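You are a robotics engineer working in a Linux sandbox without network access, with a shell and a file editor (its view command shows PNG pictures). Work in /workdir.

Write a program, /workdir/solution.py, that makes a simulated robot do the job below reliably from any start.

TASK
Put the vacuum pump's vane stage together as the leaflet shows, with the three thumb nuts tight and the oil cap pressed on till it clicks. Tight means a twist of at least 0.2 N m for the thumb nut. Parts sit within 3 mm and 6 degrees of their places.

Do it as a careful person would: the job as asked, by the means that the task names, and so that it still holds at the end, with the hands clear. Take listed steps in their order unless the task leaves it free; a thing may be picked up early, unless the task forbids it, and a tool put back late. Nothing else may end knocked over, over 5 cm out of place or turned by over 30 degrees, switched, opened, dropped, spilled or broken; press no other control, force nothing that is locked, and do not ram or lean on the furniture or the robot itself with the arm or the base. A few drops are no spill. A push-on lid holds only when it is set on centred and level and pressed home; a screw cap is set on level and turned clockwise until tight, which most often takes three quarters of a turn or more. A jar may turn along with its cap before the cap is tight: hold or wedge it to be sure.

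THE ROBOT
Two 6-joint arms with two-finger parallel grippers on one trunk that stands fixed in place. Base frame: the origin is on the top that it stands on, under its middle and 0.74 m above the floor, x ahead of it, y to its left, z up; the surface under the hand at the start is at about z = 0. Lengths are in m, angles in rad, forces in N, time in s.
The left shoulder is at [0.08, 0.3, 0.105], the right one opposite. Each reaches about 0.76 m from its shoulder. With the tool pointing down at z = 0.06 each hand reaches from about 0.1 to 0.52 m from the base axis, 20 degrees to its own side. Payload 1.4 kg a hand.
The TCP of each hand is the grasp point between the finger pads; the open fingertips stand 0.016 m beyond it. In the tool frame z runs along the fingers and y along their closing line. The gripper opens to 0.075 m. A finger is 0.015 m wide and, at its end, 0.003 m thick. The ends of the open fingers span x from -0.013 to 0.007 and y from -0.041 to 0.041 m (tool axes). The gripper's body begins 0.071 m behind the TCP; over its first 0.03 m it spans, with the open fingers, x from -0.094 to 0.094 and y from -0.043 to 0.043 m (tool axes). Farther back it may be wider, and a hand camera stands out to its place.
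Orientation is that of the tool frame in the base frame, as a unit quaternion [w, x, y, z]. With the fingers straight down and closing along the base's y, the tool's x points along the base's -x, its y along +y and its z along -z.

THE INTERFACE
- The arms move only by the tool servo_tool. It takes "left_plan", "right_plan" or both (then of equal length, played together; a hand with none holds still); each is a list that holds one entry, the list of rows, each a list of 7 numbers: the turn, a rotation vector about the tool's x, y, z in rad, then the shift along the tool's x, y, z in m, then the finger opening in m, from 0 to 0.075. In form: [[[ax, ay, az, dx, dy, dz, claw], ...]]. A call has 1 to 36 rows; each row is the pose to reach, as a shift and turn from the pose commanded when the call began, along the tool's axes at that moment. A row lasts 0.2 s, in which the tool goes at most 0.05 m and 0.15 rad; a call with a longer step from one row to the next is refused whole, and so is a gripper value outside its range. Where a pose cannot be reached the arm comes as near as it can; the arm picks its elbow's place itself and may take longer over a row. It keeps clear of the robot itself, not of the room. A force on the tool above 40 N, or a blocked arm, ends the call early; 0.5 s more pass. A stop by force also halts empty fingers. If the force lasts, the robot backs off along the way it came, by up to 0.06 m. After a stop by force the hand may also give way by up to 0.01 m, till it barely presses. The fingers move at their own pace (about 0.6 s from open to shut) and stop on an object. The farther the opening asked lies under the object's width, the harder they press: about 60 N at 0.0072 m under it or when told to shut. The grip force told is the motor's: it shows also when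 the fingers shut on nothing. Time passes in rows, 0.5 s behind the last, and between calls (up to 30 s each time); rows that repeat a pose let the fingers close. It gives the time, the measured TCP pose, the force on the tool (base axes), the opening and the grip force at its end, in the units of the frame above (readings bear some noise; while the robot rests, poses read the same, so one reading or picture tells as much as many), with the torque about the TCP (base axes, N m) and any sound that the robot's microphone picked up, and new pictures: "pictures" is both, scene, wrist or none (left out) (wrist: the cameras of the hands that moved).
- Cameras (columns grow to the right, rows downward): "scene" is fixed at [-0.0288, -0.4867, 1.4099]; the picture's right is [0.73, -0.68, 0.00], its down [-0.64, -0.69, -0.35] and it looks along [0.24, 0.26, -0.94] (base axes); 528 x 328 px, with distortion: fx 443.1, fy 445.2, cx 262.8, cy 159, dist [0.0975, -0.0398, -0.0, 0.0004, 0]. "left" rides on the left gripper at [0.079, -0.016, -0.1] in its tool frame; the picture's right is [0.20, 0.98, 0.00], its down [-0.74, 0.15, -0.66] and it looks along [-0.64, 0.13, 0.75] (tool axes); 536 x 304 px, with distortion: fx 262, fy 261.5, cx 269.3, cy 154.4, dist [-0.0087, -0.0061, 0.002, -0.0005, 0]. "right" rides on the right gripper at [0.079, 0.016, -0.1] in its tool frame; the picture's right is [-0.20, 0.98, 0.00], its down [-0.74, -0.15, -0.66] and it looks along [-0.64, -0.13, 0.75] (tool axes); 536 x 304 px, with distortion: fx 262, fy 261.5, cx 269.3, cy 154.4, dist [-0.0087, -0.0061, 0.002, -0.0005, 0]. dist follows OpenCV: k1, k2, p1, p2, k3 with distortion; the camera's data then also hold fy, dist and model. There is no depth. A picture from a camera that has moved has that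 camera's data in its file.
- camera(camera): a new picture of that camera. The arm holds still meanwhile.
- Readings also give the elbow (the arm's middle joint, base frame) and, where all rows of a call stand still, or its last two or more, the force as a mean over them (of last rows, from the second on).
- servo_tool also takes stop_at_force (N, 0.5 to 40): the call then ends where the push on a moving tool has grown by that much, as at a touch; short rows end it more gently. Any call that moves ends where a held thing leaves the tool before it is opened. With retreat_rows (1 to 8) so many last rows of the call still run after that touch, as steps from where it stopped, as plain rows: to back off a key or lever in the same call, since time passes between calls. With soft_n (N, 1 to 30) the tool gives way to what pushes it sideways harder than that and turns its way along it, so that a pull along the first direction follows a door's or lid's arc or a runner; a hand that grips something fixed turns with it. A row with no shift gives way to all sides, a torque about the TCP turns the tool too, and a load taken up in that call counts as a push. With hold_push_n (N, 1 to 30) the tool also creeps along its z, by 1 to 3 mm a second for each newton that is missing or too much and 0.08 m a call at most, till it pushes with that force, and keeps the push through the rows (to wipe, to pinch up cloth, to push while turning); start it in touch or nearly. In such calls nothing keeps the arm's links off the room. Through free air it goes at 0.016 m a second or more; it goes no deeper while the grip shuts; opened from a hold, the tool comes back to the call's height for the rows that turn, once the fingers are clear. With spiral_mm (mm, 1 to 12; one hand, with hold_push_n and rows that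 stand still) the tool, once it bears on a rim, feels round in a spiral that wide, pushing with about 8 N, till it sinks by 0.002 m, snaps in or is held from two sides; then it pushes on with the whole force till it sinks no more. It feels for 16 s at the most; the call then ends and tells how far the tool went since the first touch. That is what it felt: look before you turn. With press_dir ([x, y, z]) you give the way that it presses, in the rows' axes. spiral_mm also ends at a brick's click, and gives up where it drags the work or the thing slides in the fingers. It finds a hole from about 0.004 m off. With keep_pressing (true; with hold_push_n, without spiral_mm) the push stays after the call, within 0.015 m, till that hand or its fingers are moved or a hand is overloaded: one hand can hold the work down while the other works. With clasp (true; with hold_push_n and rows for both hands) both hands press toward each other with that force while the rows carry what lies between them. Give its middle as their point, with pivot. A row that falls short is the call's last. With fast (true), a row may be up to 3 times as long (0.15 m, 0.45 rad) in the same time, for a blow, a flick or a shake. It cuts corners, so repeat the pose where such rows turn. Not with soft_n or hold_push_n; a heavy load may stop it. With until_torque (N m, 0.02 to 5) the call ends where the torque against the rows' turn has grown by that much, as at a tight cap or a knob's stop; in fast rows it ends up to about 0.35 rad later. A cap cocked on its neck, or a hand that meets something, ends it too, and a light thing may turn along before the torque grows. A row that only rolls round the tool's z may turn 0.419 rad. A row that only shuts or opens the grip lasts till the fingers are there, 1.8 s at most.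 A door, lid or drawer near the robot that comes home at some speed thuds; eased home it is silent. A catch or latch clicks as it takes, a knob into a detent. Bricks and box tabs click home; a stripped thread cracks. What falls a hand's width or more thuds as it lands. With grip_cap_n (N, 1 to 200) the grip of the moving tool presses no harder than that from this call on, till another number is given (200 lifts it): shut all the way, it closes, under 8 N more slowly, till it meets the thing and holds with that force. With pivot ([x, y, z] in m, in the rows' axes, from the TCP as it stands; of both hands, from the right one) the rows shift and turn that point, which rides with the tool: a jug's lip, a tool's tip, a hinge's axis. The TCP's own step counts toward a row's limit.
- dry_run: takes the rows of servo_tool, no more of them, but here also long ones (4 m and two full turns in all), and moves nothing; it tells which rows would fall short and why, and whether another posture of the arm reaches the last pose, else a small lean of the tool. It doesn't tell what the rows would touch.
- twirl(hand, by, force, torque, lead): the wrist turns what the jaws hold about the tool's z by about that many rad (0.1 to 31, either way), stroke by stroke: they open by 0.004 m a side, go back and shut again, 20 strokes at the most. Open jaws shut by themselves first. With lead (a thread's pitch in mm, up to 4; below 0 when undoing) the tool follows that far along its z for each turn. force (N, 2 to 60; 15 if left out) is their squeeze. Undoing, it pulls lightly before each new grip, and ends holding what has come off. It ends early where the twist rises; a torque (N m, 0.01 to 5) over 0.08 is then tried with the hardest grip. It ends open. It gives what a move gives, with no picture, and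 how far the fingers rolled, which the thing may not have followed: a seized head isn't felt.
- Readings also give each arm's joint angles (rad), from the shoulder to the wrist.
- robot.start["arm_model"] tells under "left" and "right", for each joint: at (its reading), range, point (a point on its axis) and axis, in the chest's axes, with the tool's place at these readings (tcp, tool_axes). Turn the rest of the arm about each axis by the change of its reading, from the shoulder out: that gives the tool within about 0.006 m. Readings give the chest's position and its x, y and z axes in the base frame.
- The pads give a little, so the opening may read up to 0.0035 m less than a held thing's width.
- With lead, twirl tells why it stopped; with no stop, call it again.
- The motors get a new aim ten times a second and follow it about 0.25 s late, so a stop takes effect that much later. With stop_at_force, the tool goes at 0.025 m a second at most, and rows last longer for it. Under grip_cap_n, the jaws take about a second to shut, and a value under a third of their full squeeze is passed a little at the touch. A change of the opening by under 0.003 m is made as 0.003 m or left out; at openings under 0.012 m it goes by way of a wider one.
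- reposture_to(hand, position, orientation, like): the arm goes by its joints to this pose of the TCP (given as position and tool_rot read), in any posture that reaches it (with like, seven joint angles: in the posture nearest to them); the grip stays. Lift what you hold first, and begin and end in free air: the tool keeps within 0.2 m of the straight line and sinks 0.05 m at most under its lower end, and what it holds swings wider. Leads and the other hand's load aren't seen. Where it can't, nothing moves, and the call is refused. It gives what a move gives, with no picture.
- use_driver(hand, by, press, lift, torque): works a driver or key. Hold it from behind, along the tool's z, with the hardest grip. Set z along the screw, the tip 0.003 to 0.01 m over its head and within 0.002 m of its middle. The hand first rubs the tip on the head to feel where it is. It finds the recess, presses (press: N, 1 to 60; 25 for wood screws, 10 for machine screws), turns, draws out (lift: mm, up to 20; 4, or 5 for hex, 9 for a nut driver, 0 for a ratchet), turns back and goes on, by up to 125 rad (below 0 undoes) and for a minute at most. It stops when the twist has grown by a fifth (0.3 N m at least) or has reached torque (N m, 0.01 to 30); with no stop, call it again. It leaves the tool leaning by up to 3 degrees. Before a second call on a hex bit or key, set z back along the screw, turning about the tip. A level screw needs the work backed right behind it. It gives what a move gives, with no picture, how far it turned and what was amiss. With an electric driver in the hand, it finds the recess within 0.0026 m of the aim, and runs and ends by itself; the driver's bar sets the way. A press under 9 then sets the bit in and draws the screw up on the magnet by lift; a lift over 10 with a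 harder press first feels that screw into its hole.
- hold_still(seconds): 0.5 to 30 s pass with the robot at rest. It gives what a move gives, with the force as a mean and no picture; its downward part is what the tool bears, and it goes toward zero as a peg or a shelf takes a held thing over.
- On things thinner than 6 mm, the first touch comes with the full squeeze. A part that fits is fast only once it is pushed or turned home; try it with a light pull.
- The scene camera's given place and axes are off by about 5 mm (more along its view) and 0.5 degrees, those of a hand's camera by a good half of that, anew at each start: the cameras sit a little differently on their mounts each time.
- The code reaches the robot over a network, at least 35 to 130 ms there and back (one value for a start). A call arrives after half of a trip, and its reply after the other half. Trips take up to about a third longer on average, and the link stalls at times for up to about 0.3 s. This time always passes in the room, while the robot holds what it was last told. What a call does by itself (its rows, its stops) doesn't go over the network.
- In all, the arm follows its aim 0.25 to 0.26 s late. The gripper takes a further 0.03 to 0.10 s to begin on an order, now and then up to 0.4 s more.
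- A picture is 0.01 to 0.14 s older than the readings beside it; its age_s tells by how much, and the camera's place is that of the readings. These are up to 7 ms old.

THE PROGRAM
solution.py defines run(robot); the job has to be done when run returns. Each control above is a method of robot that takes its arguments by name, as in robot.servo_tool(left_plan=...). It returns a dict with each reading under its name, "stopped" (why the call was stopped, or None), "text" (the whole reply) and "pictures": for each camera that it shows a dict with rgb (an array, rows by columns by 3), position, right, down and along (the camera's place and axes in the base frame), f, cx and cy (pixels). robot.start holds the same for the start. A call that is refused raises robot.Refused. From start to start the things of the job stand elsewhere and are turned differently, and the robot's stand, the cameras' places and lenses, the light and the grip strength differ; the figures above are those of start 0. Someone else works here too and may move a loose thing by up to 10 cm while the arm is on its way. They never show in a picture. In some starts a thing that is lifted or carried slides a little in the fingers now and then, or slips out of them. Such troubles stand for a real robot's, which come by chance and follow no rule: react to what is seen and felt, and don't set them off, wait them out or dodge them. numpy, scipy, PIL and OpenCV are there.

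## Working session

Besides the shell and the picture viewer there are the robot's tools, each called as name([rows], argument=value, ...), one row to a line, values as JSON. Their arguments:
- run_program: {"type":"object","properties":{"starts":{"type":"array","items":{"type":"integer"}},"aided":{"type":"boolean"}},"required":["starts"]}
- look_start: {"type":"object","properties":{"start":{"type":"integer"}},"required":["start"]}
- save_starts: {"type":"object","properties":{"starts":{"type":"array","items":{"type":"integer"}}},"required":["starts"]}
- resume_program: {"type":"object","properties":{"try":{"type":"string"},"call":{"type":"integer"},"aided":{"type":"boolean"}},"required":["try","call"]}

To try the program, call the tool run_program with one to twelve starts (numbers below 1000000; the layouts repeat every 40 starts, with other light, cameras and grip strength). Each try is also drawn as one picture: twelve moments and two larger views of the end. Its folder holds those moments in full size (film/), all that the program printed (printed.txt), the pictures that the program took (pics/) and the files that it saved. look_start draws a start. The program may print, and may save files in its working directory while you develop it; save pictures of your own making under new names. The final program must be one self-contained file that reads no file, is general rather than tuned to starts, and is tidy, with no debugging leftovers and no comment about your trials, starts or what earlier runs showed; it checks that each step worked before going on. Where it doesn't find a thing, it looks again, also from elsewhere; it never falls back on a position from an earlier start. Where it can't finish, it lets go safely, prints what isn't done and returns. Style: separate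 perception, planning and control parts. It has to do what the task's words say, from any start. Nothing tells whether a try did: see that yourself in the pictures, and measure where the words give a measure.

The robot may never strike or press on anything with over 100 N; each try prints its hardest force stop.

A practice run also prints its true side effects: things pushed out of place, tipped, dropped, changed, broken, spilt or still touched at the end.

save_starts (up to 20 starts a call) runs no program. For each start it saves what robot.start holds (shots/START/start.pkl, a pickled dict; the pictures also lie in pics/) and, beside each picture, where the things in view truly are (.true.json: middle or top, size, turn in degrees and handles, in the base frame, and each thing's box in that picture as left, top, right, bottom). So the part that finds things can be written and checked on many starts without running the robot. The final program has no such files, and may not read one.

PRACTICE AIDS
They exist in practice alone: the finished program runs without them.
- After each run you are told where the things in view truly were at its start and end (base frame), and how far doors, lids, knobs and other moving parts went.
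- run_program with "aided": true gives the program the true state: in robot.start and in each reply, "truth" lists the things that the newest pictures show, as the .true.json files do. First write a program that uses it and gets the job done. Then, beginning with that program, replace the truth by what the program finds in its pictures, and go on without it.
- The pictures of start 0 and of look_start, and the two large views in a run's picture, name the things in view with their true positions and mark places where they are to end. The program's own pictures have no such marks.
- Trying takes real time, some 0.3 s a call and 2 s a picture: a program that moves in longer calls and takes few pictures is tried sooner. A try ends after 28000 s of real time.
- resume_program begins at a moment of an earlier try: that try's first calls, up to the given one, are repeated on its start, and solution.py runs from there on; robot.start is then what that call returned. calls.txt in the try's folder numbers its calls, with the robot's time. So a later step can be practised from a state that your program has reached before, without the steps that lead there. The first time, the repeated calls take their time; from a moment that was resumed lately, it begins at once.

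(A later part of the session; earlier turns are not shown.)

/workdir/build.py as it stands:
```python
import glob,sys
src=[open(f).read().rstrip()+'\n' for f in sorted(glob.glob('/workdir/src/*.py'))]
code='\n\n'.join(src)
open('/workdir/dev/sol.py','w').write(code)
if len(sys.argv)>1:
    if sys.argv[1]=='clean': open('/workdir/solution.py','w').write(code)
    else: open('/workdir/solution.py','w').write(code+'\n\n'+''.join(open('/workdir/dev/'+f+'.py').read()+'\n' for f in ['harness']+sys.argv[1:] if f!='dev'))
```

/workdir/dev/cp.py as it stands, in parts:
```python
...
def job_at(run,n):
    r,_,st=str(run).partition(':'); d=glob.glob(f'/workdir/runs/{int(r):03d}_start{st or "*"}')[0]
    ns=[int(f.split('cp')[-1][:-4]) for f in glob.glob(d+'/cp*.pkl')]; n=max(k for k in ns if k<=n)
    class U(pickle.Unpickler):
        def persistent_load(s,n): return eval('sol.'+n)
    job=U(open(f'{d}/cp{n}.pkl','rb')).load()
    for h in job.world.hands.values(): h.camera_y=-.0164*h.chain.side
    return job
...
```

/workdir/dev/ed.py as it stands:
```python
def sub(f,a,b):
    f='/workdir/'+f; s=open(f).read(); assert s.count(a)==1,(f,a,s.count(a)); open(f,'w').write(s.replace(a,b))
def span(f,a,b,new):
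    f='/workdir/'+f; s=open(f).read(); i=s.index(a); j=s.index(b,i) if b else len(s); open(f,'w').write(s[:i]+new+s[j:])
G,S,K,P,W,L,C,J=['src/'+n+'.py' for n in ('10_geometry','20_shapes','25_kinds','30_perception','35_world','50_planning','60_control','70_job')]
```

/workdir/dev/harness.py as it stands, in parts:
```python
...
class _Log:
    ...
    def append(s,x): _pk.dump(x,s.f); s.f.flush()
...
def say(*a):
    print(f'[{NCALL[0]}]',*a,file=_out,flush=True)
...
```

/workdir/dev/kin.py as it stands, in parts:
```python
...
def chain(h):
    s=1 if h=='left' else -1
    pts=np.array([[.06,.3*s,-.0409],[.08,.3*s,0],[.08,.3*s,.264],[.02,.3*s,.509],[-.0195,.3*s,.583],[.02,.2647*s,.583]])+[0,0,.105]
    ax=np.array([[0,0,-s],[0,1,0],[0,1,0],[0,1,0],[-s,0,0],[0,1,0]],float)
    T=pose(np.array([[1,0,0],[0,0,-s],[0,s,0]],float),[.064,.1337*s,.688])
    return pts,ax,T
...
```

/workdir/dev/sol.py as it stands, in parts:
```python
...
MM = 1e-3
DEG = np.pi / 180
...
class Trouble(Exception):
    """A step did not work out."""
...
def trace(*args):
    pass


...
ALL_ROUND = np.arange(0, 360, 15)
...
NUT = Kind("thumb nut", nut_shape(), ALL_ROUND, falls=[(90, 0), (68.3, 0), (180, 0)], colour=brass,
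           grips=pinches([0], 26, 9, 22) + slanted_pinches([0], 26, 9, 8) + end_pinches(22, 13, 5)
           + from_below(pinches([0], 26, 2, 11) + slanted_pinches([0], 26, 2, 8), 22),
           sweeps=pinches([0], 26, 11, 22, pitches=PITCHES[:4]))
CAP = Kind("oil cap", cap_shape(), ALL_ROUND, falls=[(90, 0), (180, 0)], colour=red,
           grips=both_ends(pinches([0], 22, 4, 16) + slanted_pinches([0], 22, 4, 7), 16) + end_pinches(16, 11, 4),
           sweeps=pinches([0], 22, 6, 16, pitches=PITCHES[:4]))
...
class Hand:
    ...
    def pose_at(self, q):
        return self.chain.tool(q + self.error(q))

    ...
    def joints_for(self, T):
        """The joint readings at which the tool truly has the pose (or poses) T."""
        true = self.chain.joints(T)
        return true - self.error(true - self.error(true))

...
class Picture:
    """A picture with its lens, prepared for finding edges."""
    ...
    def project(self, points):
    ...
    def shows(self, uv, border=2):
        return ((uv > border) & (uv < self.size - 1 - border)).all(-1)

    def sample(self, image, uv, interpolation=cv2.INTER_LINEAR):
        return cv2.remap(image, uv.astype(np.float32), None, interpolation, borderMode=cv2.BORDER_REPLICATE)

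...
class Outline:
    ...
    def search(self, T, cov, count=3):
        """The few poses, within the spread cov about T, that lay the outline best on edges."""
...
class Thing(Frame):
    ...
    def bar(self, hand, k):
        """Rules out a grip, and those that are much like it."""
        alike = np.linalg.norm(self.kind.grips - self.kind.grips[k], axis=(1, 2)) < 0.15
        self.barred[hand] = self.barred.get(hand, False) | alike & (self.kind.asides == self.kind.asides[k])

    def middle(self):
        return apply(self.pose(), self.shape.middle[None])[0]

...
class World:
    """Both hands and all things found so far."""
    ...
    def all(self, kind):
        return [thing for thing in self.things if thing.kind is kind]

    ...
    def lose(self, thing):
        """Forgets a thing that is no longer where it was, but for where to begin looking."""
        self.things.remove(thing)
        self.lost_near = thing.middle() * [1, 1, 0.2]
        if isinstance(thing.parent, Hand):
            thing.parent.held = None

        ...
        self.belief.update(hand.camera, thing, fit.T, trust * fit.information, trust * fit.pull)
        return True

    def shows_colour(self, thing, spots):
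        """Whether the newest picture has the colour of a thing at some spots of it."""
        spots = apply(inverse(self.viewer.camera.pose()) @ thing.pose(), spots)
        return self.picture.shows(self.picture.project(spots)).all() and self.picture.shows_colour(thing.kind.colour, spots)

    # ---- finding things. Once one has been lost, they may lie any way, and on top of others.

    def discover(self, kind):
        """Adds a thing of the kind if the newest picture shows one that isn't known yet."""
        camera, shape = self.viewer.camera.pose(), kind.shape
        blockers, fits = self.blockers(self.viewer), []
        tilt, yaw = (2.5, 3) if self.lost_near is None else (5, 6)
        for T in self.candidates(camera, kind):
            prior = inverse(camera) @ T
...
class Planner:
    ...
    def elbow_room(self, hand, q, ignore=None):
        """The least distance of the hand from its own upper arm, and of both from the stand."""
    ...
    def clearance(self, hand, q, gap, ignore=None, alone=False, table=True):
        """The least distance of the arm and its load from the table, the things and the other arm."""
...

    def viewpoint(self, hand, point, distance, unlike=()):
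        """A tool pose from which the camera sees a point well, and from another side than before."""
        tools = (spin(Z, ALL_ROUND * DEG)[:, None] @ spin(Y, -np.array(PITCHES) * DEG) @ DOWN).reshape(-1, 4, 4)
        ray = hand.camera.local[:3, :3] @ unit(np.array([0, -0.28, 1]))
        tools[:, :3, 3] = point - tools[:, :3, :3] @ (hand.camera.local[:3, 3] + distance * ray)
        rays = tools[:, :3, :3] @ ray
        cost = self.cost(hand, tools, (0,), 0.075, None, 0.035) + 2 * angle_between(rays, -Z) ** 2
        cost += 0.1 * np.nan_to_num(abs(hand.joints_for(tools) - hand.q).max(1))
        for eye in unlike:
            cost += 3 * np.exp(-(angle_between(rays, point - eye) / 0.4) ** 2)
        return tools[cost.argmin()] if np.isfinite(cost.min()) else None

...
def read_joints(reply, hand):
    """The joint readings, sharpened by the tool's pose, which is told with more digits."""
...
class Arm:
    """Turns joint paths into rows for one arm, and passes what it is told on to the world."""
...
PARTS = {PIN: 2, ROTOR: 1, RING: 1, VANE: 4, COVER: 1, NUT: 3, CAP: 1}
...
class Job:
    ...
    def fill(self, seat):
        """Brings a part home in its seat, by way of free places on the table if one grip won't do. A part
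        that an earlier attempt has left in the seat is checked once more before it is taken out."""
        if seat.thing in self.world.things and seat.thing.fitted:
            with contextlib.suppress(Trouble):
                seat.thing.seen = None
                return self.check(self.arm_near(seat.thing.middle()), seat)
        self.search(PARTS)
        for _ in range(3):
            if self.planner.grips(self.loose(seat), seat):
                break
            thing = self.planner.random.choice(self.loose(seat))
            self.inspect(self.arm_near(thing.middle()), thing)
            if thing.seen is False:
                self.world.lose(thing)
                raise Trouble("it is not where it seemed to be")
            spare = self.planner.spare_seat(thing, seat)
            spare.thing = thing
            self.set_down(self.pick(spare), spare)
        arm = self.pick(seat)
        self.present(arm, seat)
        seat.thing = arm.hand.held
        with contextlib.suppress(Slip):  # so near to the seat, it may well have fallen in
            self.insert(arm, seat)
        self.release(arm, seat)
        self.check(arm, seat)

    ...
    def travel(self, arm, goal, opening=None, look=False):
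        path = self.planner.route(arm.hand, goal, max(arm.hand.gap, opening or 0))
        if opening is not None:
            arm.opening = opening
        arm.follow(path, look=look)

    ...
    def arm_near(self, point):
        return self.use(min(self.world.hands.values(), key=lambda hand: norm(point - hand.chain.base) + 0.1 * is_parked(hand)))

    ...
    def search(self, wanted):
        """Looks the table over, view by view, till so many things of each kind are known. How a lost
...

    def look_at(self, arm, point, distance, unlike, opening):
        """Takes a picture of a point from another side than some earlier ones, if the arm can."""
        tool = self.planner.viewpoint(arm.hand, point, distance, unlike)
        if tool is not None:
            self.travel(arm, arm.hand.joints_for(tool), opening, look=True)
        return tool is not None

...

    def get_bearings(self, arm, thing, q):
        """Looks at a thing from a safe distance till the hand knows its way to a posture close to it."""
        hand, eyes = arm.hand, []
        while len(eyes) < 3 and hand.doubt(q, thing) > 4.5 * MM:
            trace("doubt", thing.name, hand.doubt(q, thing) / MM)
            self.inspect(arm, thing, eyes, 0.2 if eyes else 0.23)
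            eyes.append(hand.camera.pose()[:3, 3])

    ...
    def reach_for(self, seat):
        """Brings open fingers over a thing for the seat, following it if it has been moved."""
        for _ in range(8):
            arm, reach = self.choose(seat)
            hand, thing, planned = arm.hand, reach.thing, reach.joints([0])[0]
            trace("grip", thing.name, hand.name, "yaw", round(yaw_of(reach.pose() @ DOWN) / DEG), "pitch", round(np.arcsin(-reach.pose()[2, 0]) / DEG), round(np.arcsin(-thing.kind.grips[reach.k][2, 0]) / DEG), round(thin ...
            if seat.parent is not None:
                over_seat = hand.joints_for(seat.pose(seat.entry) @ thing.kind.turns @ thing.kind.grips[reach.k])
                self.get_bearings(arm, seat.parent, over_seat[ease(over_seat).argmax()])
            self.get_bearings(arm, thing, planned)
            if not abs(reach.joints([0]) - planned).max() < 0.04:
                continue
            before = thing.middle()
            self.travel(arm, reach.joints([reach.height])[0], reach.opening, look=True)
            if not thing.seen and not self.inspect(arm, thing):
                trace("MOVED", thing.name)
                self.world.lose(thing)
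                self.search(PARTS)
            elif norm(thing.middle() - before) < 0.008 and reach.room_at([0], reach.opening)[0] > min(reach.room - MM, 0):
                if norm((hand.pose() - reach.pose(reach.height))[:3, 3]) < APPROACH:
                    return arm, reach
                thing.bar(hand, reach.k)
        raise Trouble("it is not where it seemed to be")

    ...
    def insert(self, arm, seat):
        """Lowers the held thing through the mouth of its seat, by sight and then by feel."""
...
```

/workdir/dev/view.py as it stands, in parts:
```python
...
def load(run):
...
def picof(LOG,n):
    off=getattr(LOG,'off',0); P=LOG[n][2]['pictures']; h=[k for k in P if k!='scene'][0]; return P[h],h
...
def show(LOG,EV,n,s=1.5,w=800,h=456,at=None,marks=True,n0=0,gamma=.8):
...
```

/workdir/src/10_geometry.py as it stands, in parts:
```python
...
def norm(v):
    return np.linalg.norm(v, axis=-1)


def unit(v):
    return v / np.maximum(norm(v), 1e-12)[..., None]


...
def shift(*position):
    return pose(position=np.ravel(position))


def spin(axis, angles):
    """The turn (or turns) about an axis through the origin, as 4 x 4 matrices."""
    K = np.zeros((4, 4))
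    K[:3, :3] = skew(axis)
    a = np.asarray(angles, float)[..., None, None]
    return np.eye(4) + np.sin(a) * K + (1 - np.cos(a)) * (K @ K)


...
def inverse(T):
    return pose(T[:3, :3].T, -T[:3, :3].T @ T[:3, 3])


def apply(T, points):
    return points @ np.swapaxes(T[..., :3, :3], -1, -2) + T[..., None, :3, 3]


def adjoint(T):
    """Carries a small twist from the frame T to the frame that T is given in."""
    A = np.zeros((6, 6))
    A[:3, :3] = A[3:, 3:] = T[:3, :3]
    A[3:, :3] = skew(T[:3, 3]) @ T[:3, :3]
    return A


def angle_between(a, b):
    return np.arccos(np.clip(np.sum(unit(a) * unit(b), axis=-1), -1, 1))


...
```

View /workdir/tmp/a.png

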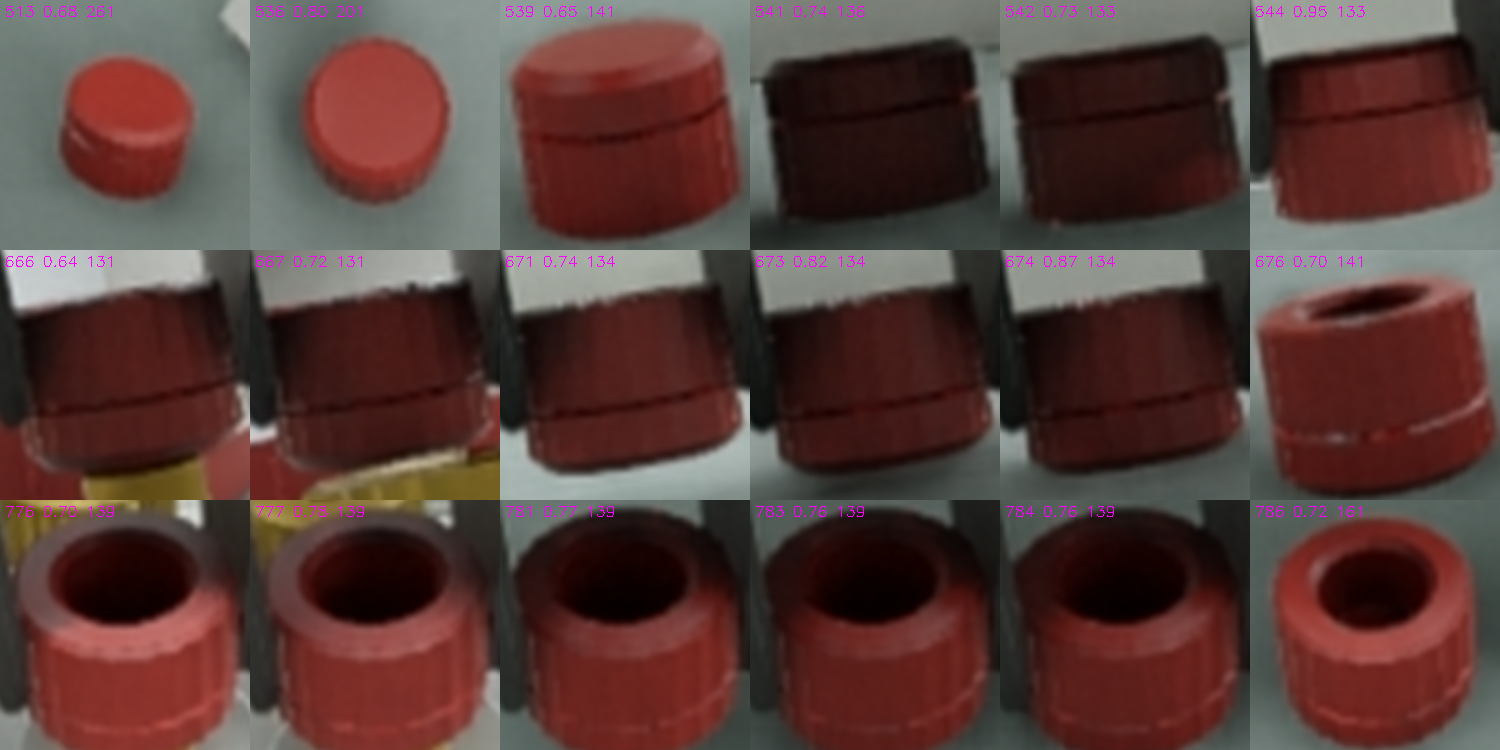

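```bash
cd /workdir; sed -n 1,215p src/30_perception.py
```

```text
# ======================================================================================
# Perception: one Kalman filter holds the errors of both arms and the poses of all things.
# It is fed by fitting the edges of the shapes to the pictures.
# ======================================================================================

def spread(tilt, yaw, across, height):
    """Standard deviations of a pose, from degrees and mm."""
    return np.array([tilt * DEG, tilt * DEG, yaw * DEG, across * MM, across * MM, height * MM])


def level(T, sigma):
    """The covariance of the pose T, from standard deviations along the base's axes."""
    axes = np.kron(np.eye(2), T[:3, :3])
    return axes.T @ np.diag(np.square(sigma)) @ axes


def batches(count, size):
    return [slice(start, start + size) for start in range(0, count, size)]


class Belief:
    """The joint covariance of all estimates. Each estimate keeps its own mean."""

    def __init__(self):
        self.cov, self.members = np.zeros((0, 0)), []

    def add(self, member, size):
        self.cov = np.pad(self.cov, (0, size))
        self.members.append(member)
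        return np.arange(len(self.cov) - size, len(self.cov))

    def loosen(self, slot, sigma, keep=1.0):
        self.cov[slot] *= np.reshape(keep, (-1, 1))
        self.cov[:, slot] *= keep
        self.cov[slot, slot] += np.square(sigma)

    def relation(self, a, b):
        """The pose of frame b in frame a, and how it depends on the estimates."""
        Tb = b.pose()
        return inverse(a.pose()) @ Tb, adjoint(inverse(Tb)) @ (b.jacobian() - a.jacobian())

    def update(self, a, b, measured, information, pull=np.zeros(6)):
        """Takes in a measurement of the pose of b in a."""
        total = np.zeros(len(self.cov))
        for _ in range(3):
            T, J = self.relation(a, b)
            gain = self.cov @ J.T @ np.linalg.inv(np.eye(6) + information @ J @ self.cov @ J.T)
            step = gain @ (pull + information @ (untwist(inverse(T) @ measured) + J @ total)) - total
            for member in self.members:
                member.correct(step[member.slot])
            total += step
            if abs(step).max() < 2e-3:
                break
        self.cov -= gain @ information @ J @ self.cov
        self.cov = (self.cov + self.cov.T) / 2


class Frame:
    """An estimated pose, relative to a parent frame or to the base frame."""

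    def __init__(self, belief, parent=None, local=np.eye(4), sigma=np.zeros(6)):
        self.belief, self.slot = belief, belief.add(self, 6)
        self.put(parent, local, sigma)

    def put(self, parent, local, sigma):
        self.parent, self.local = parent, local
        self.belief.loosen(self.slot, 0.0, keep=0.0)
        self.belief.cov[np.ix_(self.slot, self.slot)] = level(self.pose(), sigma)

    def correct(self, step):
        self.local = self.local @ twist(step)

    def pose(self):
        return self.local if self.parent is None else self.parent.pose() @ self.local

    def jacobian(self):
        J = np.zeros((6, len(self.belief.cov))) if self.parent is None else self.parent.jacobian()
        J[:, self.slot] += adjoint(self.pose())
        return J


class Hand:
    """Where the tool truly is: each joint differs from its reading by an offset, by sag under
    weight and by some slack that changes as the arm moves."""

    SLACK = np.full(6, 2.5e-3)

    def __init__(self, belief, name):
        side = 1 if name == "left" else -1
        self.belief, self.name, self.chain = belief, name, Chain(side)
        self.slot, self.errors = belief.add(self, 18), np.zeros((3, 6))
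        belief.loosen(self.slot, np.r_[np.full(6, 0.04), np.full(6, 0.04), self.SLACK])
        self.q, self.gap, self.held, self.held_gap, self.finger_looks = np.zeros(6), 0.075, None, 0.0, 0
        axes = Rotation.from_matrix(np.array([[0.203 * side, 0.9792, 0], [-0.7385, 0.1531 * side, -0.6567],
                                              [-0.643, 0.1333 * side, 0.7542]]).T).as_matrix()
        self.camera_y = -0.0164 * side
        self.camera = Frame(belief, self, pose(axes, [0.0787, self.camera_y, -0.1002]), spread(0.25, 0.25, 2.7, 2.7))

    def correct(self, step):
        self.errors += step.reshape(3, 6)

    def moved_to(self, q):
        keep = np.exp(-(abs(q - self.q) + 0.02 * np.tanh(norm(q - self.q) / 0.01)) / 0.25)
        self.errors[2] *= keep
        self.belief.loosen(self.slot[12:], self.SLACK * np.sqrt(1 - keep ** 2), keep)
        self.q = q

    def levers(self, q):
        """On each joint: the lever of the gripper's own weight, and the moment of its load in kg m."""
        own = self.chain.lever(q, (-0.035, 0, -0.1))
        if self.held is None:
            return own, 0 * own
        return own, self.held.kind.weight * self.chain.lever(q, self.held.local[:3, 3] + 0.012 * self.held.local[:3, 2])

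    def strain(self, q):
        own, load = self.levers(q)
        return own + load / 0.7

    def error(self, q):
        return self.errors[0] + self.errors[1] * self.strain(q) + self.errors[2]

    def pose_at(self, q):
        return self.chain.tool(q + self.error(q))

    def pose(self):
        return self.pose_at(self.q)

    def joints_for(self, T):
        """The joint readings at which the tool truly has the pose (or poses) T."""
        true = self.chain.joints(T)
        return true - self.error(true - self.error(true))

    def jacobian(self, q=None):
        q = self.q if q is None else q
        J = np.zeros((6, len(self.belief.cov)))
        by_joint = self.chain.jacobian(q + self.error(q), np.zeros(3))
        J[:, self.slot] = np.c_[by_joint, by_joint * self.strain(q), by_joint]
        return J

    def doubt(self, q, frame):
        """The standard deviation of the TCP's place against a frame, with the joints at q."""
        J = (adjoint(inverse(self.pose_at(q))) @ (frame.jacobian() - self.jacobian(q)))[3:]
        return np.sqrt(np.trace(J @ self.belief.cov @ J.T))

    def fingers(self):
        return finger_shape(self.gap, self.camera.local[1, 3])


class Picture:
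    """A picture with its lens, prepared for finding edges."""

    def __init__(self, data, covered_rows=0):
        self.rgb = data["rgb"].astype(np.float32)
        self.focal = np.float32([data["f"], data.get("fy", data["f"])])
        self.centre = np.float32([data["cx"], data["cy"]])
        self.dist = np.float32(data.get("dist", np.zeros(5)))
        self.size = np.array([self.rgb.shape[1], self.rgb.shape[0] - covered_rows])
        r, g, b = np.moveaxis(self.rgb, 2, 0)
        self.channels = np.dstack([cv2.GaussianBlur((r + g + b) / 3, (0, 0), 0.6),
                                   cv2.GaussianBlur(1.3 * (r - g), (0, 0), 0.9),
                                   cv2.GaussianBlur(0.4 * (r + g) - 0.8 * b, (0, 0), 0.9)])
        self.slopes = [cv2.Sobel(self.channels, -1, *d) / 8 for d in ((1, 0), (0, 1))]
        self.grain = max(0.6, float(np.median(norm(self.slopes[0]))))
        self.maps = {}

    def project(self, points):
        p = points[..., :2] / np.maximum(points[..., 2:], 1e-3)
        x, y = p[..., 0], p[..., 1]
        k1, k2, p1, p2, _ = self.dist
        r2 = np.minimum(x * x + y * y, 2.0)
        k = 1 + k1 * r2 + k2 * r2 * r2
        bent = np.stack([x * k + 2 * p1 * x * y + p2 * (r2 + 2 * x * x), y * k + p1 * (r2 + 2 * y * y) + 2 * p2 * x * y], -1)
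        return bent * self.focal + self.centre

    def shows(self, uv, border=2):
        return ((uv > border) & (uv < self.size - 1 - border)).all(-1)

    def sample(self, image, uv, interpolation=cv2.INTER_LINEAR):
        return cv2.remap(image, uv.astype(np.float32), None, interpolation, borderMode=cv2.BORDER_REPLICATE)

    def shows_colour(self, colour, spots):
        """Whether a fair share of some spots, given in the camera's frame, have a colour close by."""
        mask = colour(*cv2.split(cv2.GaussianBlur(self.rgb, (0, 0), 1.0))).astype(np.uint8)
        u, v = np.moveaxis(np.clip(self.project(spots) + 0.5, 0, self.size - 1).astype(int), -1, 0)
        return cv2.dilate(mask, np.ones((5, 5)))[v, u].mean(-1) > 0.7

    def nearest_edges(self, uv, normals, reach):
        """The offset of the best edge along each normal, and its weight from 0 (none) to 1."""
        offsets = np.arange(-reach - 1, reach + 1.01, 0.5)
        beside = np.c_[-normals[:, 1], normals[:, 0]]
        line = uv[:, None] + offsets[:, None] * normals[:, None]
        profile = sum(self.sample(self.channels, line + k * beside[:, None], cv2.INTER_CUBIC) for k in (-1, 0, 1)) / 3
        slope = norm(profile[:, 2:] - profile[:, :-2])
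        before, peak, after, offsets = slope[:, :-2], slope[:, 1:-1], slope[:, 2:], offsets[2:-2]
        is_edge = (peak >= before) & (peak > after) & (peak > 2 * self.grain)
        merit = is_edge * np.sqrt(peak) * np.exp(-0.5 * (offsets / (0.7 * reach)) ** 2)
        best = np.arange(len(uv)), merit.argmax(1)
        a, b, c = before[best], peak[best], after[best]
        return (offsets[best[1]] + 0.25 * (a - c) / np.minimum(a - 2 * b + c, -1e-6),
                is_edge[best] * b / (b + 4 * self.grain))

    def edge_maps(self, blur):
        """For eight directions of the normal: how much each pixel looks like such an edge."""
        if None not in self.maps:
            across = [norm(self.slopes[0] * np.cos(a) + self.slopes[1] * np.sin(a)) for a in np.arange(8) * np.pi / 8]
            strength = [np.maximum(across[k] - across[k - 4], 0).astype(np.float32) for k in range(8)]
            self.maps[None] = [s / (s + 4 * self.grain) for s in strength]
        if blur not in self.maps:
            box = np.ones((2 * int(blur / 1.5) + 1,) * 2)
            maps = np.array([cv2.GaussianBlur(cv2.dilate(m, box), (0, 0), 0.7 * blur) for m in self.maps[None]])
            maps[:, [0, self.size[1] - 1]] = maps[:, :, [0, -1]] = 0.15
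            self.maps[blur] = maps
        return self.maps[blur]

    def edge_score(self, uv, normals, blur):
```

```bash
cd /workdir; dev/tr 31:34 384 406 | cut -c1-210; dev/tr 31:23 310 330 | cut -c1-170
```

```text
[384]   dry every row is in reach
[384] grip thumb nut right yaw 62 pitch -45 -45 26 aside 0.0 open 36 room 4 0.06
[385] at grip [ 0.01  0.75  0.5  -1.15  0.94  0.95]
[385] at grip [  0.01   0.75   0.5  -43.24   0.42  43.71]
[387] at grip [ 0.38 -0.93  0.07 -8.13 -1.11  3.51]
[389] at grip [ 0.18 -0.95  0.24 -8.19 -1.03  3.53]
[391] at grip [ 0.26 -0.97  0.17 -8.1  -0.86  3.43]
[393] at grip [ 0.22 -0.97  0.24 -8.12 -0.98  3.5 ]
[393] TROUBLE the fingers do not get to it
[397]   dry every row is in reach
[397] grip thumb nut right yaw -13 pitch -10 -10 26 aside 0.019 open 68 room 1 0.045
[398] at grip [ 0.31 -0.46  0.17  0.44 -1.65 -1.86]
[400] at grip [ 0.53 -0.08  0.38 -1.24  0.31  0.07]
[400] at grip [ 0.53 -0.08  0.38 -9.22  0.09 44.36]
[401] at grip [-0.12 -0.68  0.1  -0.74  0.62 -0.61]
[402] gap 25.0 26.0
[403]   servo_tool right rows 8 t 981.4 gap 0.025 F [1.0, 1.1, -3.1] M [-0.04, 0.38, 0.05] stopped in row 6 (right hand): the force on the tool passed its limit at 40 N (the readings are from after th
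[403] in hand [ 0.19 -0.   -0.59 -1.41 -0.08 -0.93]
[405]   servo_tool right rows 36 t 991.1 gap 0.025 F [-0.7, -0.3, 1.3] M [0.03, 0.0, 0.05]  {'stops so far': '1, the hardest at 40 N'}
[406]   servo_tool right rows 6 t 992.8 gap 0.025 F [0.2, -0.4, -1.2] M [-0.02, -0.02, 0.0]  {'stops so far': '1, the hardest at 40 N'}
[406] presented [ 0.2  0.6 -0. ] [-1.5  1.8 27.5]
[310] stroke 0.46 [ 1.8  0.7 -0. ] [-0.2  1.2 -1. ]
[312] DONE thumb nut
[312] CHECKPOINT
[313]   dry every row is in reach
[313] grip thumb nut right yaw -30 pitch -20 -20 26 aside 0.0 open 33 room 2 0.06
[314] at grip [-0.19 -0.07  0.42 -1.53  1.21 -1.11]
[314] at grip [ -0.19  -0.07   0.42 -22.18   1.16  55.23]
[316] at grip [  3.26  -1.47  -1.88 -16.13   1.01  38.71]
[318] at grip [  3.22  -1.43  -1.34 -16.31   0.85  38.53]
[320] at grip [  3.13  -1.39  -1.26 -16.33   0.87  38.5 ]
[322] at grip [  3.09  -1.38  -1.23 -16.34   0.88  38.49]
[322] TROUBLE the fingers do not get to it
[326]   dry every row is in reach
[326] grip thumb nut right yaw -15 pitch -20 -20 26 aside 0.0 open 36 room 4 0.03
[327] at grip [-0.12 -0.05  0.17  1.79 -0.91 -4.16]
[328] at grip [-0.14  0.7   0.32  0.02  0.23  1.16]
[328] at grip [-0.14  0.7   0.32 -9.91  0.2  29.46]
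[329] at grip [ 0.17 -0.05  0.08 -0.29 -0.24  1.08]
[330] gap 24.9 26.0
```

```bash
cd /workdir; cat dev/cp.py; cat src/10_geometry.py | sed -n 60,131p; python - <<'E'
import sys; sys.path.insert(0,'/workdir/dev')
from cp import *
job=job_at('31:34',379); p=job.planner; h=job.world.hands['right']
LOG,EV=load('31:34')
for n in (387,393,400,401,402,403):
    r=LOG[n][2]; q=read_joints(r,h); print(n,q.round(2),h.pose_at(q)[:3,3]*1e3,p.elbow_room(h,q[None])*1e3,r['right_ft_force'],r['right_ft_torque'])
e=[e for e in EV if e['ev']=='follow' and e['n']==403][0]
print(e['marks'].round(2),p.elbow_room(h,e['marks'])*1e3,p.elbow_room(h,e['aims'])*1e3, p.clearance(h,e['marks'],.025,min(job.world.all(NUT),key=lambda t:t.middle()[2]))*1e3)
print(LOG[403][2]['text'][:700])
E
```

```text
import sys,glob,pickle; sys.path.insert(0,'/workdir/dev')
from view import *
def job_at(run,n):
    r,_,st=str(run).partition(':'); d=glob.glob(f'/workdir/runs/{int(r):03d}_start{st or "*"}')[0]
    ns=[int(f.split('cp')[-1][:-4]) for f in glob.glob(d+'/cp*.pkl')]; n=max(k for k in ns if k<=n)
    class U(pickle.Unpickler):
        def persistent_load(s,n): return eval('sol.'+n)
    job=U(open(f'{d}/cp{n}.pkl','rb')).load()
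    for h in job.world.hands.values(): h.camera_y=-.0164*h.chain.side
    return job
np.set_printoptions(precision=2,suppress=True,linewidth=200)
def angle_between(a, b):
    return np.arccos(np.clip(np.sum(unit(a) * unit(b), axis=-1), -1, 1))


def yaw_of(T):
    return np.arctan2(T[1, 0] - T[0, 1], T[0, 0] + T[1, 1])


DOWN = pose(np.diag([-1.0, 1, -1]))
JOINT_LOW = np.array([-2.583, -1.536, 0.035, -1.536, 0.035, -2.059])
JOINT_HIGH = np.array([3.019, 2.059, 3.054, 1.536, 3.107, 2.059])


class Chain:
    """The nominal kinematics of one arm. Joint vectors and poses may come in stacks."""

    def __init__(self, side):
        self.side = side
        self.base = np.array([0.06, 0.3 * side, 0.105])
        self.points = self.base + np.array([[0, 0, 0], [0.02, 0, 0], [0.02, 0, 0.264], [-0.04, 0, 0.509],
                                            [-0.04, 0, 0.583], [-0.04, 0, 0.583]])
        self.axes = np.array([-side * Z, Y, Y, Y, -side * X, Y])
        self.rest = pose(np.c_[X, side * Z, -side * Y], self.points[5] + [0.044, -0.1663 * side, 0])

    def links(self, q):
        """The tool's pose, and a point on each joint's axis with its direction."""
        T, points, axes = np.broadcast_to(np.eye(4), q.shape[:-1] + (4, 4)), [], []
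        for j, (point, axis) in enumerate(zip(self.points, self.axes)):
            points.append(T[..., :3, :3] @ point + T[..., :3, 3])
            axes.append(T[..., :3, :3] @ axis)
            step = spin(axis, q[..., j])
            step[..., :3, 3] = point - step[..., :3, :3] @ point
            T = T @ step
        return T @ self.rest, np.stack(points, -2), np.stack(axes, -2)

    def tool(self, q):
        return self.links(q)[0]

    def jacobian(self, q, point):
        """Rows: the turn of the tool and the shift of a point that rides with it."""
        _, points, axes = self.links(q)
        return np.r_[axes.T, np.cross(axes, point - points).T]

    def lever(self, q, point):
        """The lever that a weight at a point of the tool has on each joint."""
        T, points, axes = self.links(q)
        return (np.cross(apply(T, np.array([point])) - points, -Z) * axes).sum(-1)

    def joints(self, T):
        """The joint angles for a tool pose; NaN where the arm is too short."""
        x, z = T[..., :3, 0], T[..., :3, 2]
        wrist = T[..., :3, 3] - 0.1663 * z - 0.044 * x - self.base
        azimuth = np.arctan2(wrist[..., 1], wrist[..., 0])
        out = np.stack([np.cos(azimuth), np.sin(azimuth), 0 * azimuth], -1)
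        lean = np.arctan2((z * out).sum(-1), z[..., 2]) % (2 * np.pi)
        swing = np.arccos(np.clip(-self.side * (z * np.cross(Z, out)).sum(-1), -1, 1))
        a = (wrist * out).sum(-1) - 0.02 - 0.074 * np.sin(lean)
        b = wrist[..., 2] - 0.074 * np.cos(lean)
        upper, lower = 0.264, np.hypot(0.06, 0.245)
        cosine = (a * a + b * b - upper ** 2 - lower ** 2) / (2 * upper * lower)
        bend = np.arccos(np.where(abs(cosine) < 1, cosine, np.nan))
        shoulder = np.arctan2(a, b) - np.arctan2(lower * np.sin(bend), upper + lower * np.cos(bend))
        elbow = bend + np.arctan2(0.06, 0.245)
        unrolled = np.cos(lean)[..., None] * out - np.sin(lean)[..., None] * Z
        roll = np.arctan2((x * np.cross(z, unrolled)).sum(-1), (x * unrolled).sum(-1))
        return np.stack([-self.side * azimuth, shoulder, elbow, lean - shoulder - elbow, swing,
                         -self.side * roll], -1)


def joint_margin(q):
    """How far the joints are from the ends of their ranges; -1 for no solution."""
    return np.nan_to_num(np.minimum(q - JOINT_LOW, JOINT_HIGH - q).min(-1), nan=-1.0)
387 [ 0.76  0.34  2.31  1.29  1.76 -0.24] [ 147.58 -276.36   32.03] [-2.73] [-0.6, 0.3, 5.1] [0.46, -0.28, 0.01]
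393 [ 0.76  0.34  2.31  1.29  1.76 -0.24] [ 147.61 -276.27   31.98] [-2.51] [-0.5, -0.9, 5.4] [0.52, -0.3, -0.01]
400 [ 0.11 -0.35  2.37  1.29  1.48  0.33] [ 151.48 -262.37   72.7 ] [13.99] [0.2, 1.2, 0.2] [0.05, -0.02, 0.03]
401 [ 0.12 -0.27  2.51  1.08  1.49  0.33] [ 152.08 -262.73   26.41] [15.1] [0.4, -0.4, 0.4] [-0.02, 0.01, 0.0]
402 [ 0.12 -0.27  2.51  1.08  1.49  0.33] [ 152.   -262.88   26.39] [14.99] [-0.5, -0.2, 0.7] [-0.01, 0.0, 0.01]
403 [ 0.12 -0.3   2.44  1.18  1.49  0.33] [ 154.75 -263.02   47.68] [19.72] [1.0, 1.1, -3.1] [-0.04, 0.38, 0.05]
[[ 0.12 -0.28  2.49  1.11  1.49  0.33]
 [ 0.12 -0.3   2.46  1.16  1.49  0.33]
 [ 0.12 -0.31  2.42  1.22  1.49  0.33]
 [ 0.12 -0.33  2.39  1.27  1.49  0.33]
 [ 0.12 -0.33  2.37  1.29  1.49  0.33]] [16.23 18.36 17.04 15.15 14.86] [16.74 18.01 19.93 17.19 15.95 16.   16.   15.51] [ 1.59  1.86  3.9   6.91 11.65]
time_s: 981.4
left_position: [0.2252, 0.4708, 0.249]
left_tool_rot: [0.202, -0.38, 0.899, 0.086]
left_ft_force: [0.9, 1.3, 0.0]
left_ft_torque: [0.0, -0.02, -0.02]
left_finger_gap: 0.0749
left_grip_force: 0.0
left_joint angles: [-0.801, -0.251, 0.0, 1.548, 1.401, 1.573, -0.002]
left_elbow: [0.0282, 0.2668, 0.3609]
right_position: [0.1533, -0.261, 0.048]
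right_tool_rot: [-0.095, 0.111, 0.989, 0.02]
right_ft_force: [1.0, 1.1, -3.1]
right_ft_torque: [-0.04, 0.38, 0.05]
right_finger_gap: 0.025
right_grip_force: 55.1
right_joint angles: [0.117, -0.302, 0.0, 2.442, 1.178, 1.489, 0.333]
right_elbow: [0.0022, -0.3071, 0.3568]
right joints allow a turn about the tool's z of: [1.222, -0.175]
chest pos
```

```bash
cd /workdir; python - <<'E'
import sys; sys.path.insert(0,'/workdir/dev')
from ed import *
sub(P,"""    def pose(self):
        return self.local if self.parent is None""","""    def turn_by(self, change):
        \"\"\"Gives the frame other axes in the same body.\"\"\"
        cov, A = self.belief.cov, adjoint(inverse(change))
        self.local, cov[self.slot] = self.local @ change, A @ cov[self.slot]
        cov[:, self.slot] = cov[:, self.slot] @ A.T

    def pose(self):
        return self.local if self.parent is None""")
sub(W,"""    # ---- finding things. Once""","""    def sort_ends(self, cap):
        \"\"\"Turns the estimate of the cap end for end if its dark bore says so. Tells whether an end shows.\"\"\"
        T, middle = inverse(self.viewer.camera.pose()) @ cap.pose(), cap.shape.middle
        facing = unit(inverse(T)[:3, 3] - middle)[2]
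        if abs(facing) < 0.45:
            return False
        rings = middle * (1 + np.sign(facing)) + spin(Z, ALL_ROUND * DEG)[:, :3, 0] * np.reshape([2.5 * MM, 8.5 * MM], (2, 1, 1))
        inner, outer = np.median(self.picture.sample(self.picture.rgb, self.picture.project(apply(T, rings)))[..., 0], axis=1)
        trace("cap end", round(facing, 2), round(inner), round(outer))
        if (inner < 0.7 * outer) != (facing < 0):
            cap.turn_by(shift(2 * middle) @ spin(X, np.pi))
        return True

    # ---- finding things. Once""")
sub(L,'''    def viewpoint(self, hand, point, distance, unlike=()):
        """A tool pose from which the camera sees a point well, and from another side than before."""''',
'''    def viewpoint(self, hand, point, distance, unlike, axis):
        """A tool pose from which the camera sees a point well: from above, along an axis, and from
        another side than before."""''')
sub(L,"0.075, None, 0.035) + 2 * angle_between(rays, -Z) ** 2","0.075, None, 0.035) + angle_between(rays, -Z) ** 2 + 1.2 * (1 - (rays @ axis) ** 2)")
sub(J,"""        self.search(PARTS)
        for _ in range(3):""","""        self.search(PARTS)
        if seat.kind is CAP and self.world.lost_near is not None:
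            self.tell_ends(*self.world.all(CAP))
        for _ in range(3):""")
sub(J,"""            self.inspect(self.arm_near(thing.middle()), thing)
            if thing.seen is False:
                self.world.lose(thing)
                raise Trouble("it is not where it seemed to be")
""","""            self.confirm(self.arm_near(thing.middle()), thing)
""")
span(J,"    def look_at(self","    def get_bearings",'''    def look_at(self, arm, point, distance, unlike, opening, axis=Z):
        """Takes a picture of a point from another side than some earlier ones, if the arm can."""
        tool = self.planner.viewpoint(arm.hand, point, distance, unlike, axis)
        if tool is not None:
            self.travel(arm, arm.hand.joints_for(tool), opening, look=True)
        return tool is not None

    def inspect(self, arm, thing, unlike=(), distance=0.2, axis=Z):
        """Takes a good look at a thing, and tells whether it shows."""
        return self.look_at(arm, thing.middle(), distance + 0.6 * thing.shape.radius, unlike, 0.075, axis) and thing.seen

    def confirm(self, arm, thing, unlike=(), axis=Z):
        """Takes a good look at a thing, and counts it as lost if it doesn't show."""
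        if not self.inspect(arm, thing, unlike, axis=axis):
            trace("MOVED", thing.name)
            self.world.lose(thing)
            raise Trouble("it is not where it seemed to be")

    def tell_ends(self, cap):
        """Looks at an end of the cap, to know which way round it is."""
        arm, eyes = self.arm_near(cap.middle()), []
        while len(eyes) < 3:
            self.confirm(arm, cap, eyes, cap.pose()[:3, 2])
            if self.world.sort_ends(cap):
                return
            eyes.append(arm.hand.camera.pose()[:3, 3])

''')
sub(J,"""            if not thing.seen and not self.inspect(arm, thing):
                trace("MOVED", thing.name)
                self.world.lose(thing)
                self.search(PARTS)
            elif""","""            if not thing.seen:
                self.confirm(arm, thing)
            if""")
sub(J,"""                thing.bar(hand, reach.k)
        raise Trouble("it is not where it seemed to be")""","""                thing.bar(hand, reach.k)
        raise Trouble("the hand does not get over it")""")
sub(J,"""Brings open fingers over a thing for the seat, following it if it has been moved.""","""Brings open fingers over a thing for the seat, planning anew if a closer look shifts it.""")
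E
sed -n 1,58p src/10_geometry.py | grep -A4 "def apply"; python build.py; python - <<'E'
import sys; sys.path.insert(0,'/workdir/dev')
from view import *
LOG,EV=load('31:34')
E=[e for e in EV if e['ev']=='sight' and e['name']=='oil cap' and e['support']>.55 and not e['held'] and norm(e['fit'][:3,3])<.27]
for e in E[::2]:
    p,h=picof(LOG,e['n']); pic=Picture(p,48); T=e['fit']; middle=CAP.shape.middle
    facing = unit(inverse(T)[:3, 3] - middle)[2]
    rings = middle * (1 + np.sign(facing)) + spin(Z, ALL_ROUND * DEG)[:, :3, 0] * np.reshape([2.5 * MM, 8.5 * MM], (2, 1, 1))
    i,o=np.median(pic.sample(pic.rgb,pic.project(apply(T,rings)))[...,0],axis=1)
    if abs(facing)>.45: print(e['n'],round(facing,2),round(i/o,2),end=' | ')
E
```

```text
def apply(T, points):
    return points @ np.swapaxes(T[..., :3, :3], -1, -2) + T[..., None, :3, 3]


def adjoint(T):
29 0.62 1.07 | 33 0.6 1.07 | 75 0.75 1.03 | 92 0.68 1.03 | 188 0.7 1.05 | 199 0.71 1.04 | 211 0.71 1.05 | 223 0.71 1.05 | 235 0.71 1.06 | 247 0.71 1.06 | 259 0.71 1.05 | 508 0.71 1.05 | 536 -0.96 1.02 | 678 0.81 0.35 | 712 0.74 0.41 | 715 0.69 0.38 | 750 0.79 0.39 | 786 0.75 0.23 | 789 0.69 0.34 | 825 0.78 0.33 | 863 0.74 0.21 | 866 0.7 0.35 | 903 0.79 0.29 | 936 0.75 0.29 | 940 0.7 0.45 | 
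```

```bash
cd /workdir; grep -h -B0 "left the tool" runs/0{1,2,3}*/trace.txt | sed -E 's/F \[[^]]*\] M \[[^]]*\]//' | cut -c1-130 | head -20
cat > dev/drop.py <<'E'
DROPS=globals().get('DROPS') or {'dowel pin':(1,),'rotor':(1,),'vane':(1,),'end cover':(1,),'thumb nut':(1,),'oil cap':(1,)}
_rng=np.random.default_rng(int(_time.time()*1e3)%2**31); _count={}; _due=[None]
_grasp,_send=World.grasp,Arm.send
def grasp(self,hand,thing,k):
    _grasp(self,hand,thing,k); _count[thing.name]=_count.get(thing.name,0)+1
    _due[0]=[int(_rng.integers(1,6)),1] if _count[thing.name] in DROPS.get(thing.name,()) else None
def send(self,aims,look=False,openings=None,**o):
    if _due[0] and self.hand.held is not None and openings is None:
        if _due[0][1]: _due[0][1]-=1
        else:
            n=min(_due[0][0],len(aims)-1); _due[0]=None; name=self.hand.held.name
            a=np.r_[aims[:n+2],[aims[min(n+1,len(aims)-1)]]*4]; op=np.zeros(len(a)); op[n:n+3]=self.hand.gap+0.01
            say('FORCED DROP',name,n,self.hand.chain.tool(aims[n])[:3,3]*1e3)
            try: return _send(self,a,look,op,**o)
            finally:
                r=self.robot.camera(camera='scene'); say('TRUTH',[(t['centre'],t['tilt'],t['yaw']) for t in r.get('truth',[]) if t['name'].endswith(name) and t['centre'][2]<.2])
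    return _send(self,aims,look,openings,**o)
World.grasp,Arm.send=grasp,send
E
python build.py full drop; python -c "import solution"
```

```text
[93]   servo_tool right rows 7 t 213.6 gap 0.0  stopped in row 4 (right hand): the held thing left the tool; the commanded pose is
--
[161]   servo_tool right rows 7 t 382.2 gap 0.0  stopped in row 6 (right hand): the held thing left the tool; the commanded pose i
--
[1057]   servo_tool right rows 23 t 1552.4 gap 0.0  stopped in row 9 (right hand): the held thing left the tool; the commanded pos
--
[67]   servo_tool left rows 12 t 181.1 gap 0.0  stopped in row 8 (left hand): the held thing left the tool; the commanded pose is 
--
[78]   servo_tool left rows 7 t 204.3 gap 0.0  stopped in row 7 (left hand): the held thing left the tool; the commanded pose is n
--
[154]   servo_tool right rows 11 t 352.5 gap 0.0  stopped in row 8 (right hand): the held thing left the tool; the commanded pose 
--
[433]   servo_tool right rows 15 t 1042.6 gap 0.0  stopped in row 7 (right hand): the held thing left the tool; the commanded pose
--
[152]   servo_tool left rows 24 t 357.7 gap 0.0  stopped in row 14 (left hand): the held thing left the tool; the commanded pose i
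--
[138]   servo_tool right rows 7 t 346.3 gap 0.0  stopped in row 6 (right hand): the held thing left the tool; the commanded pose i
```

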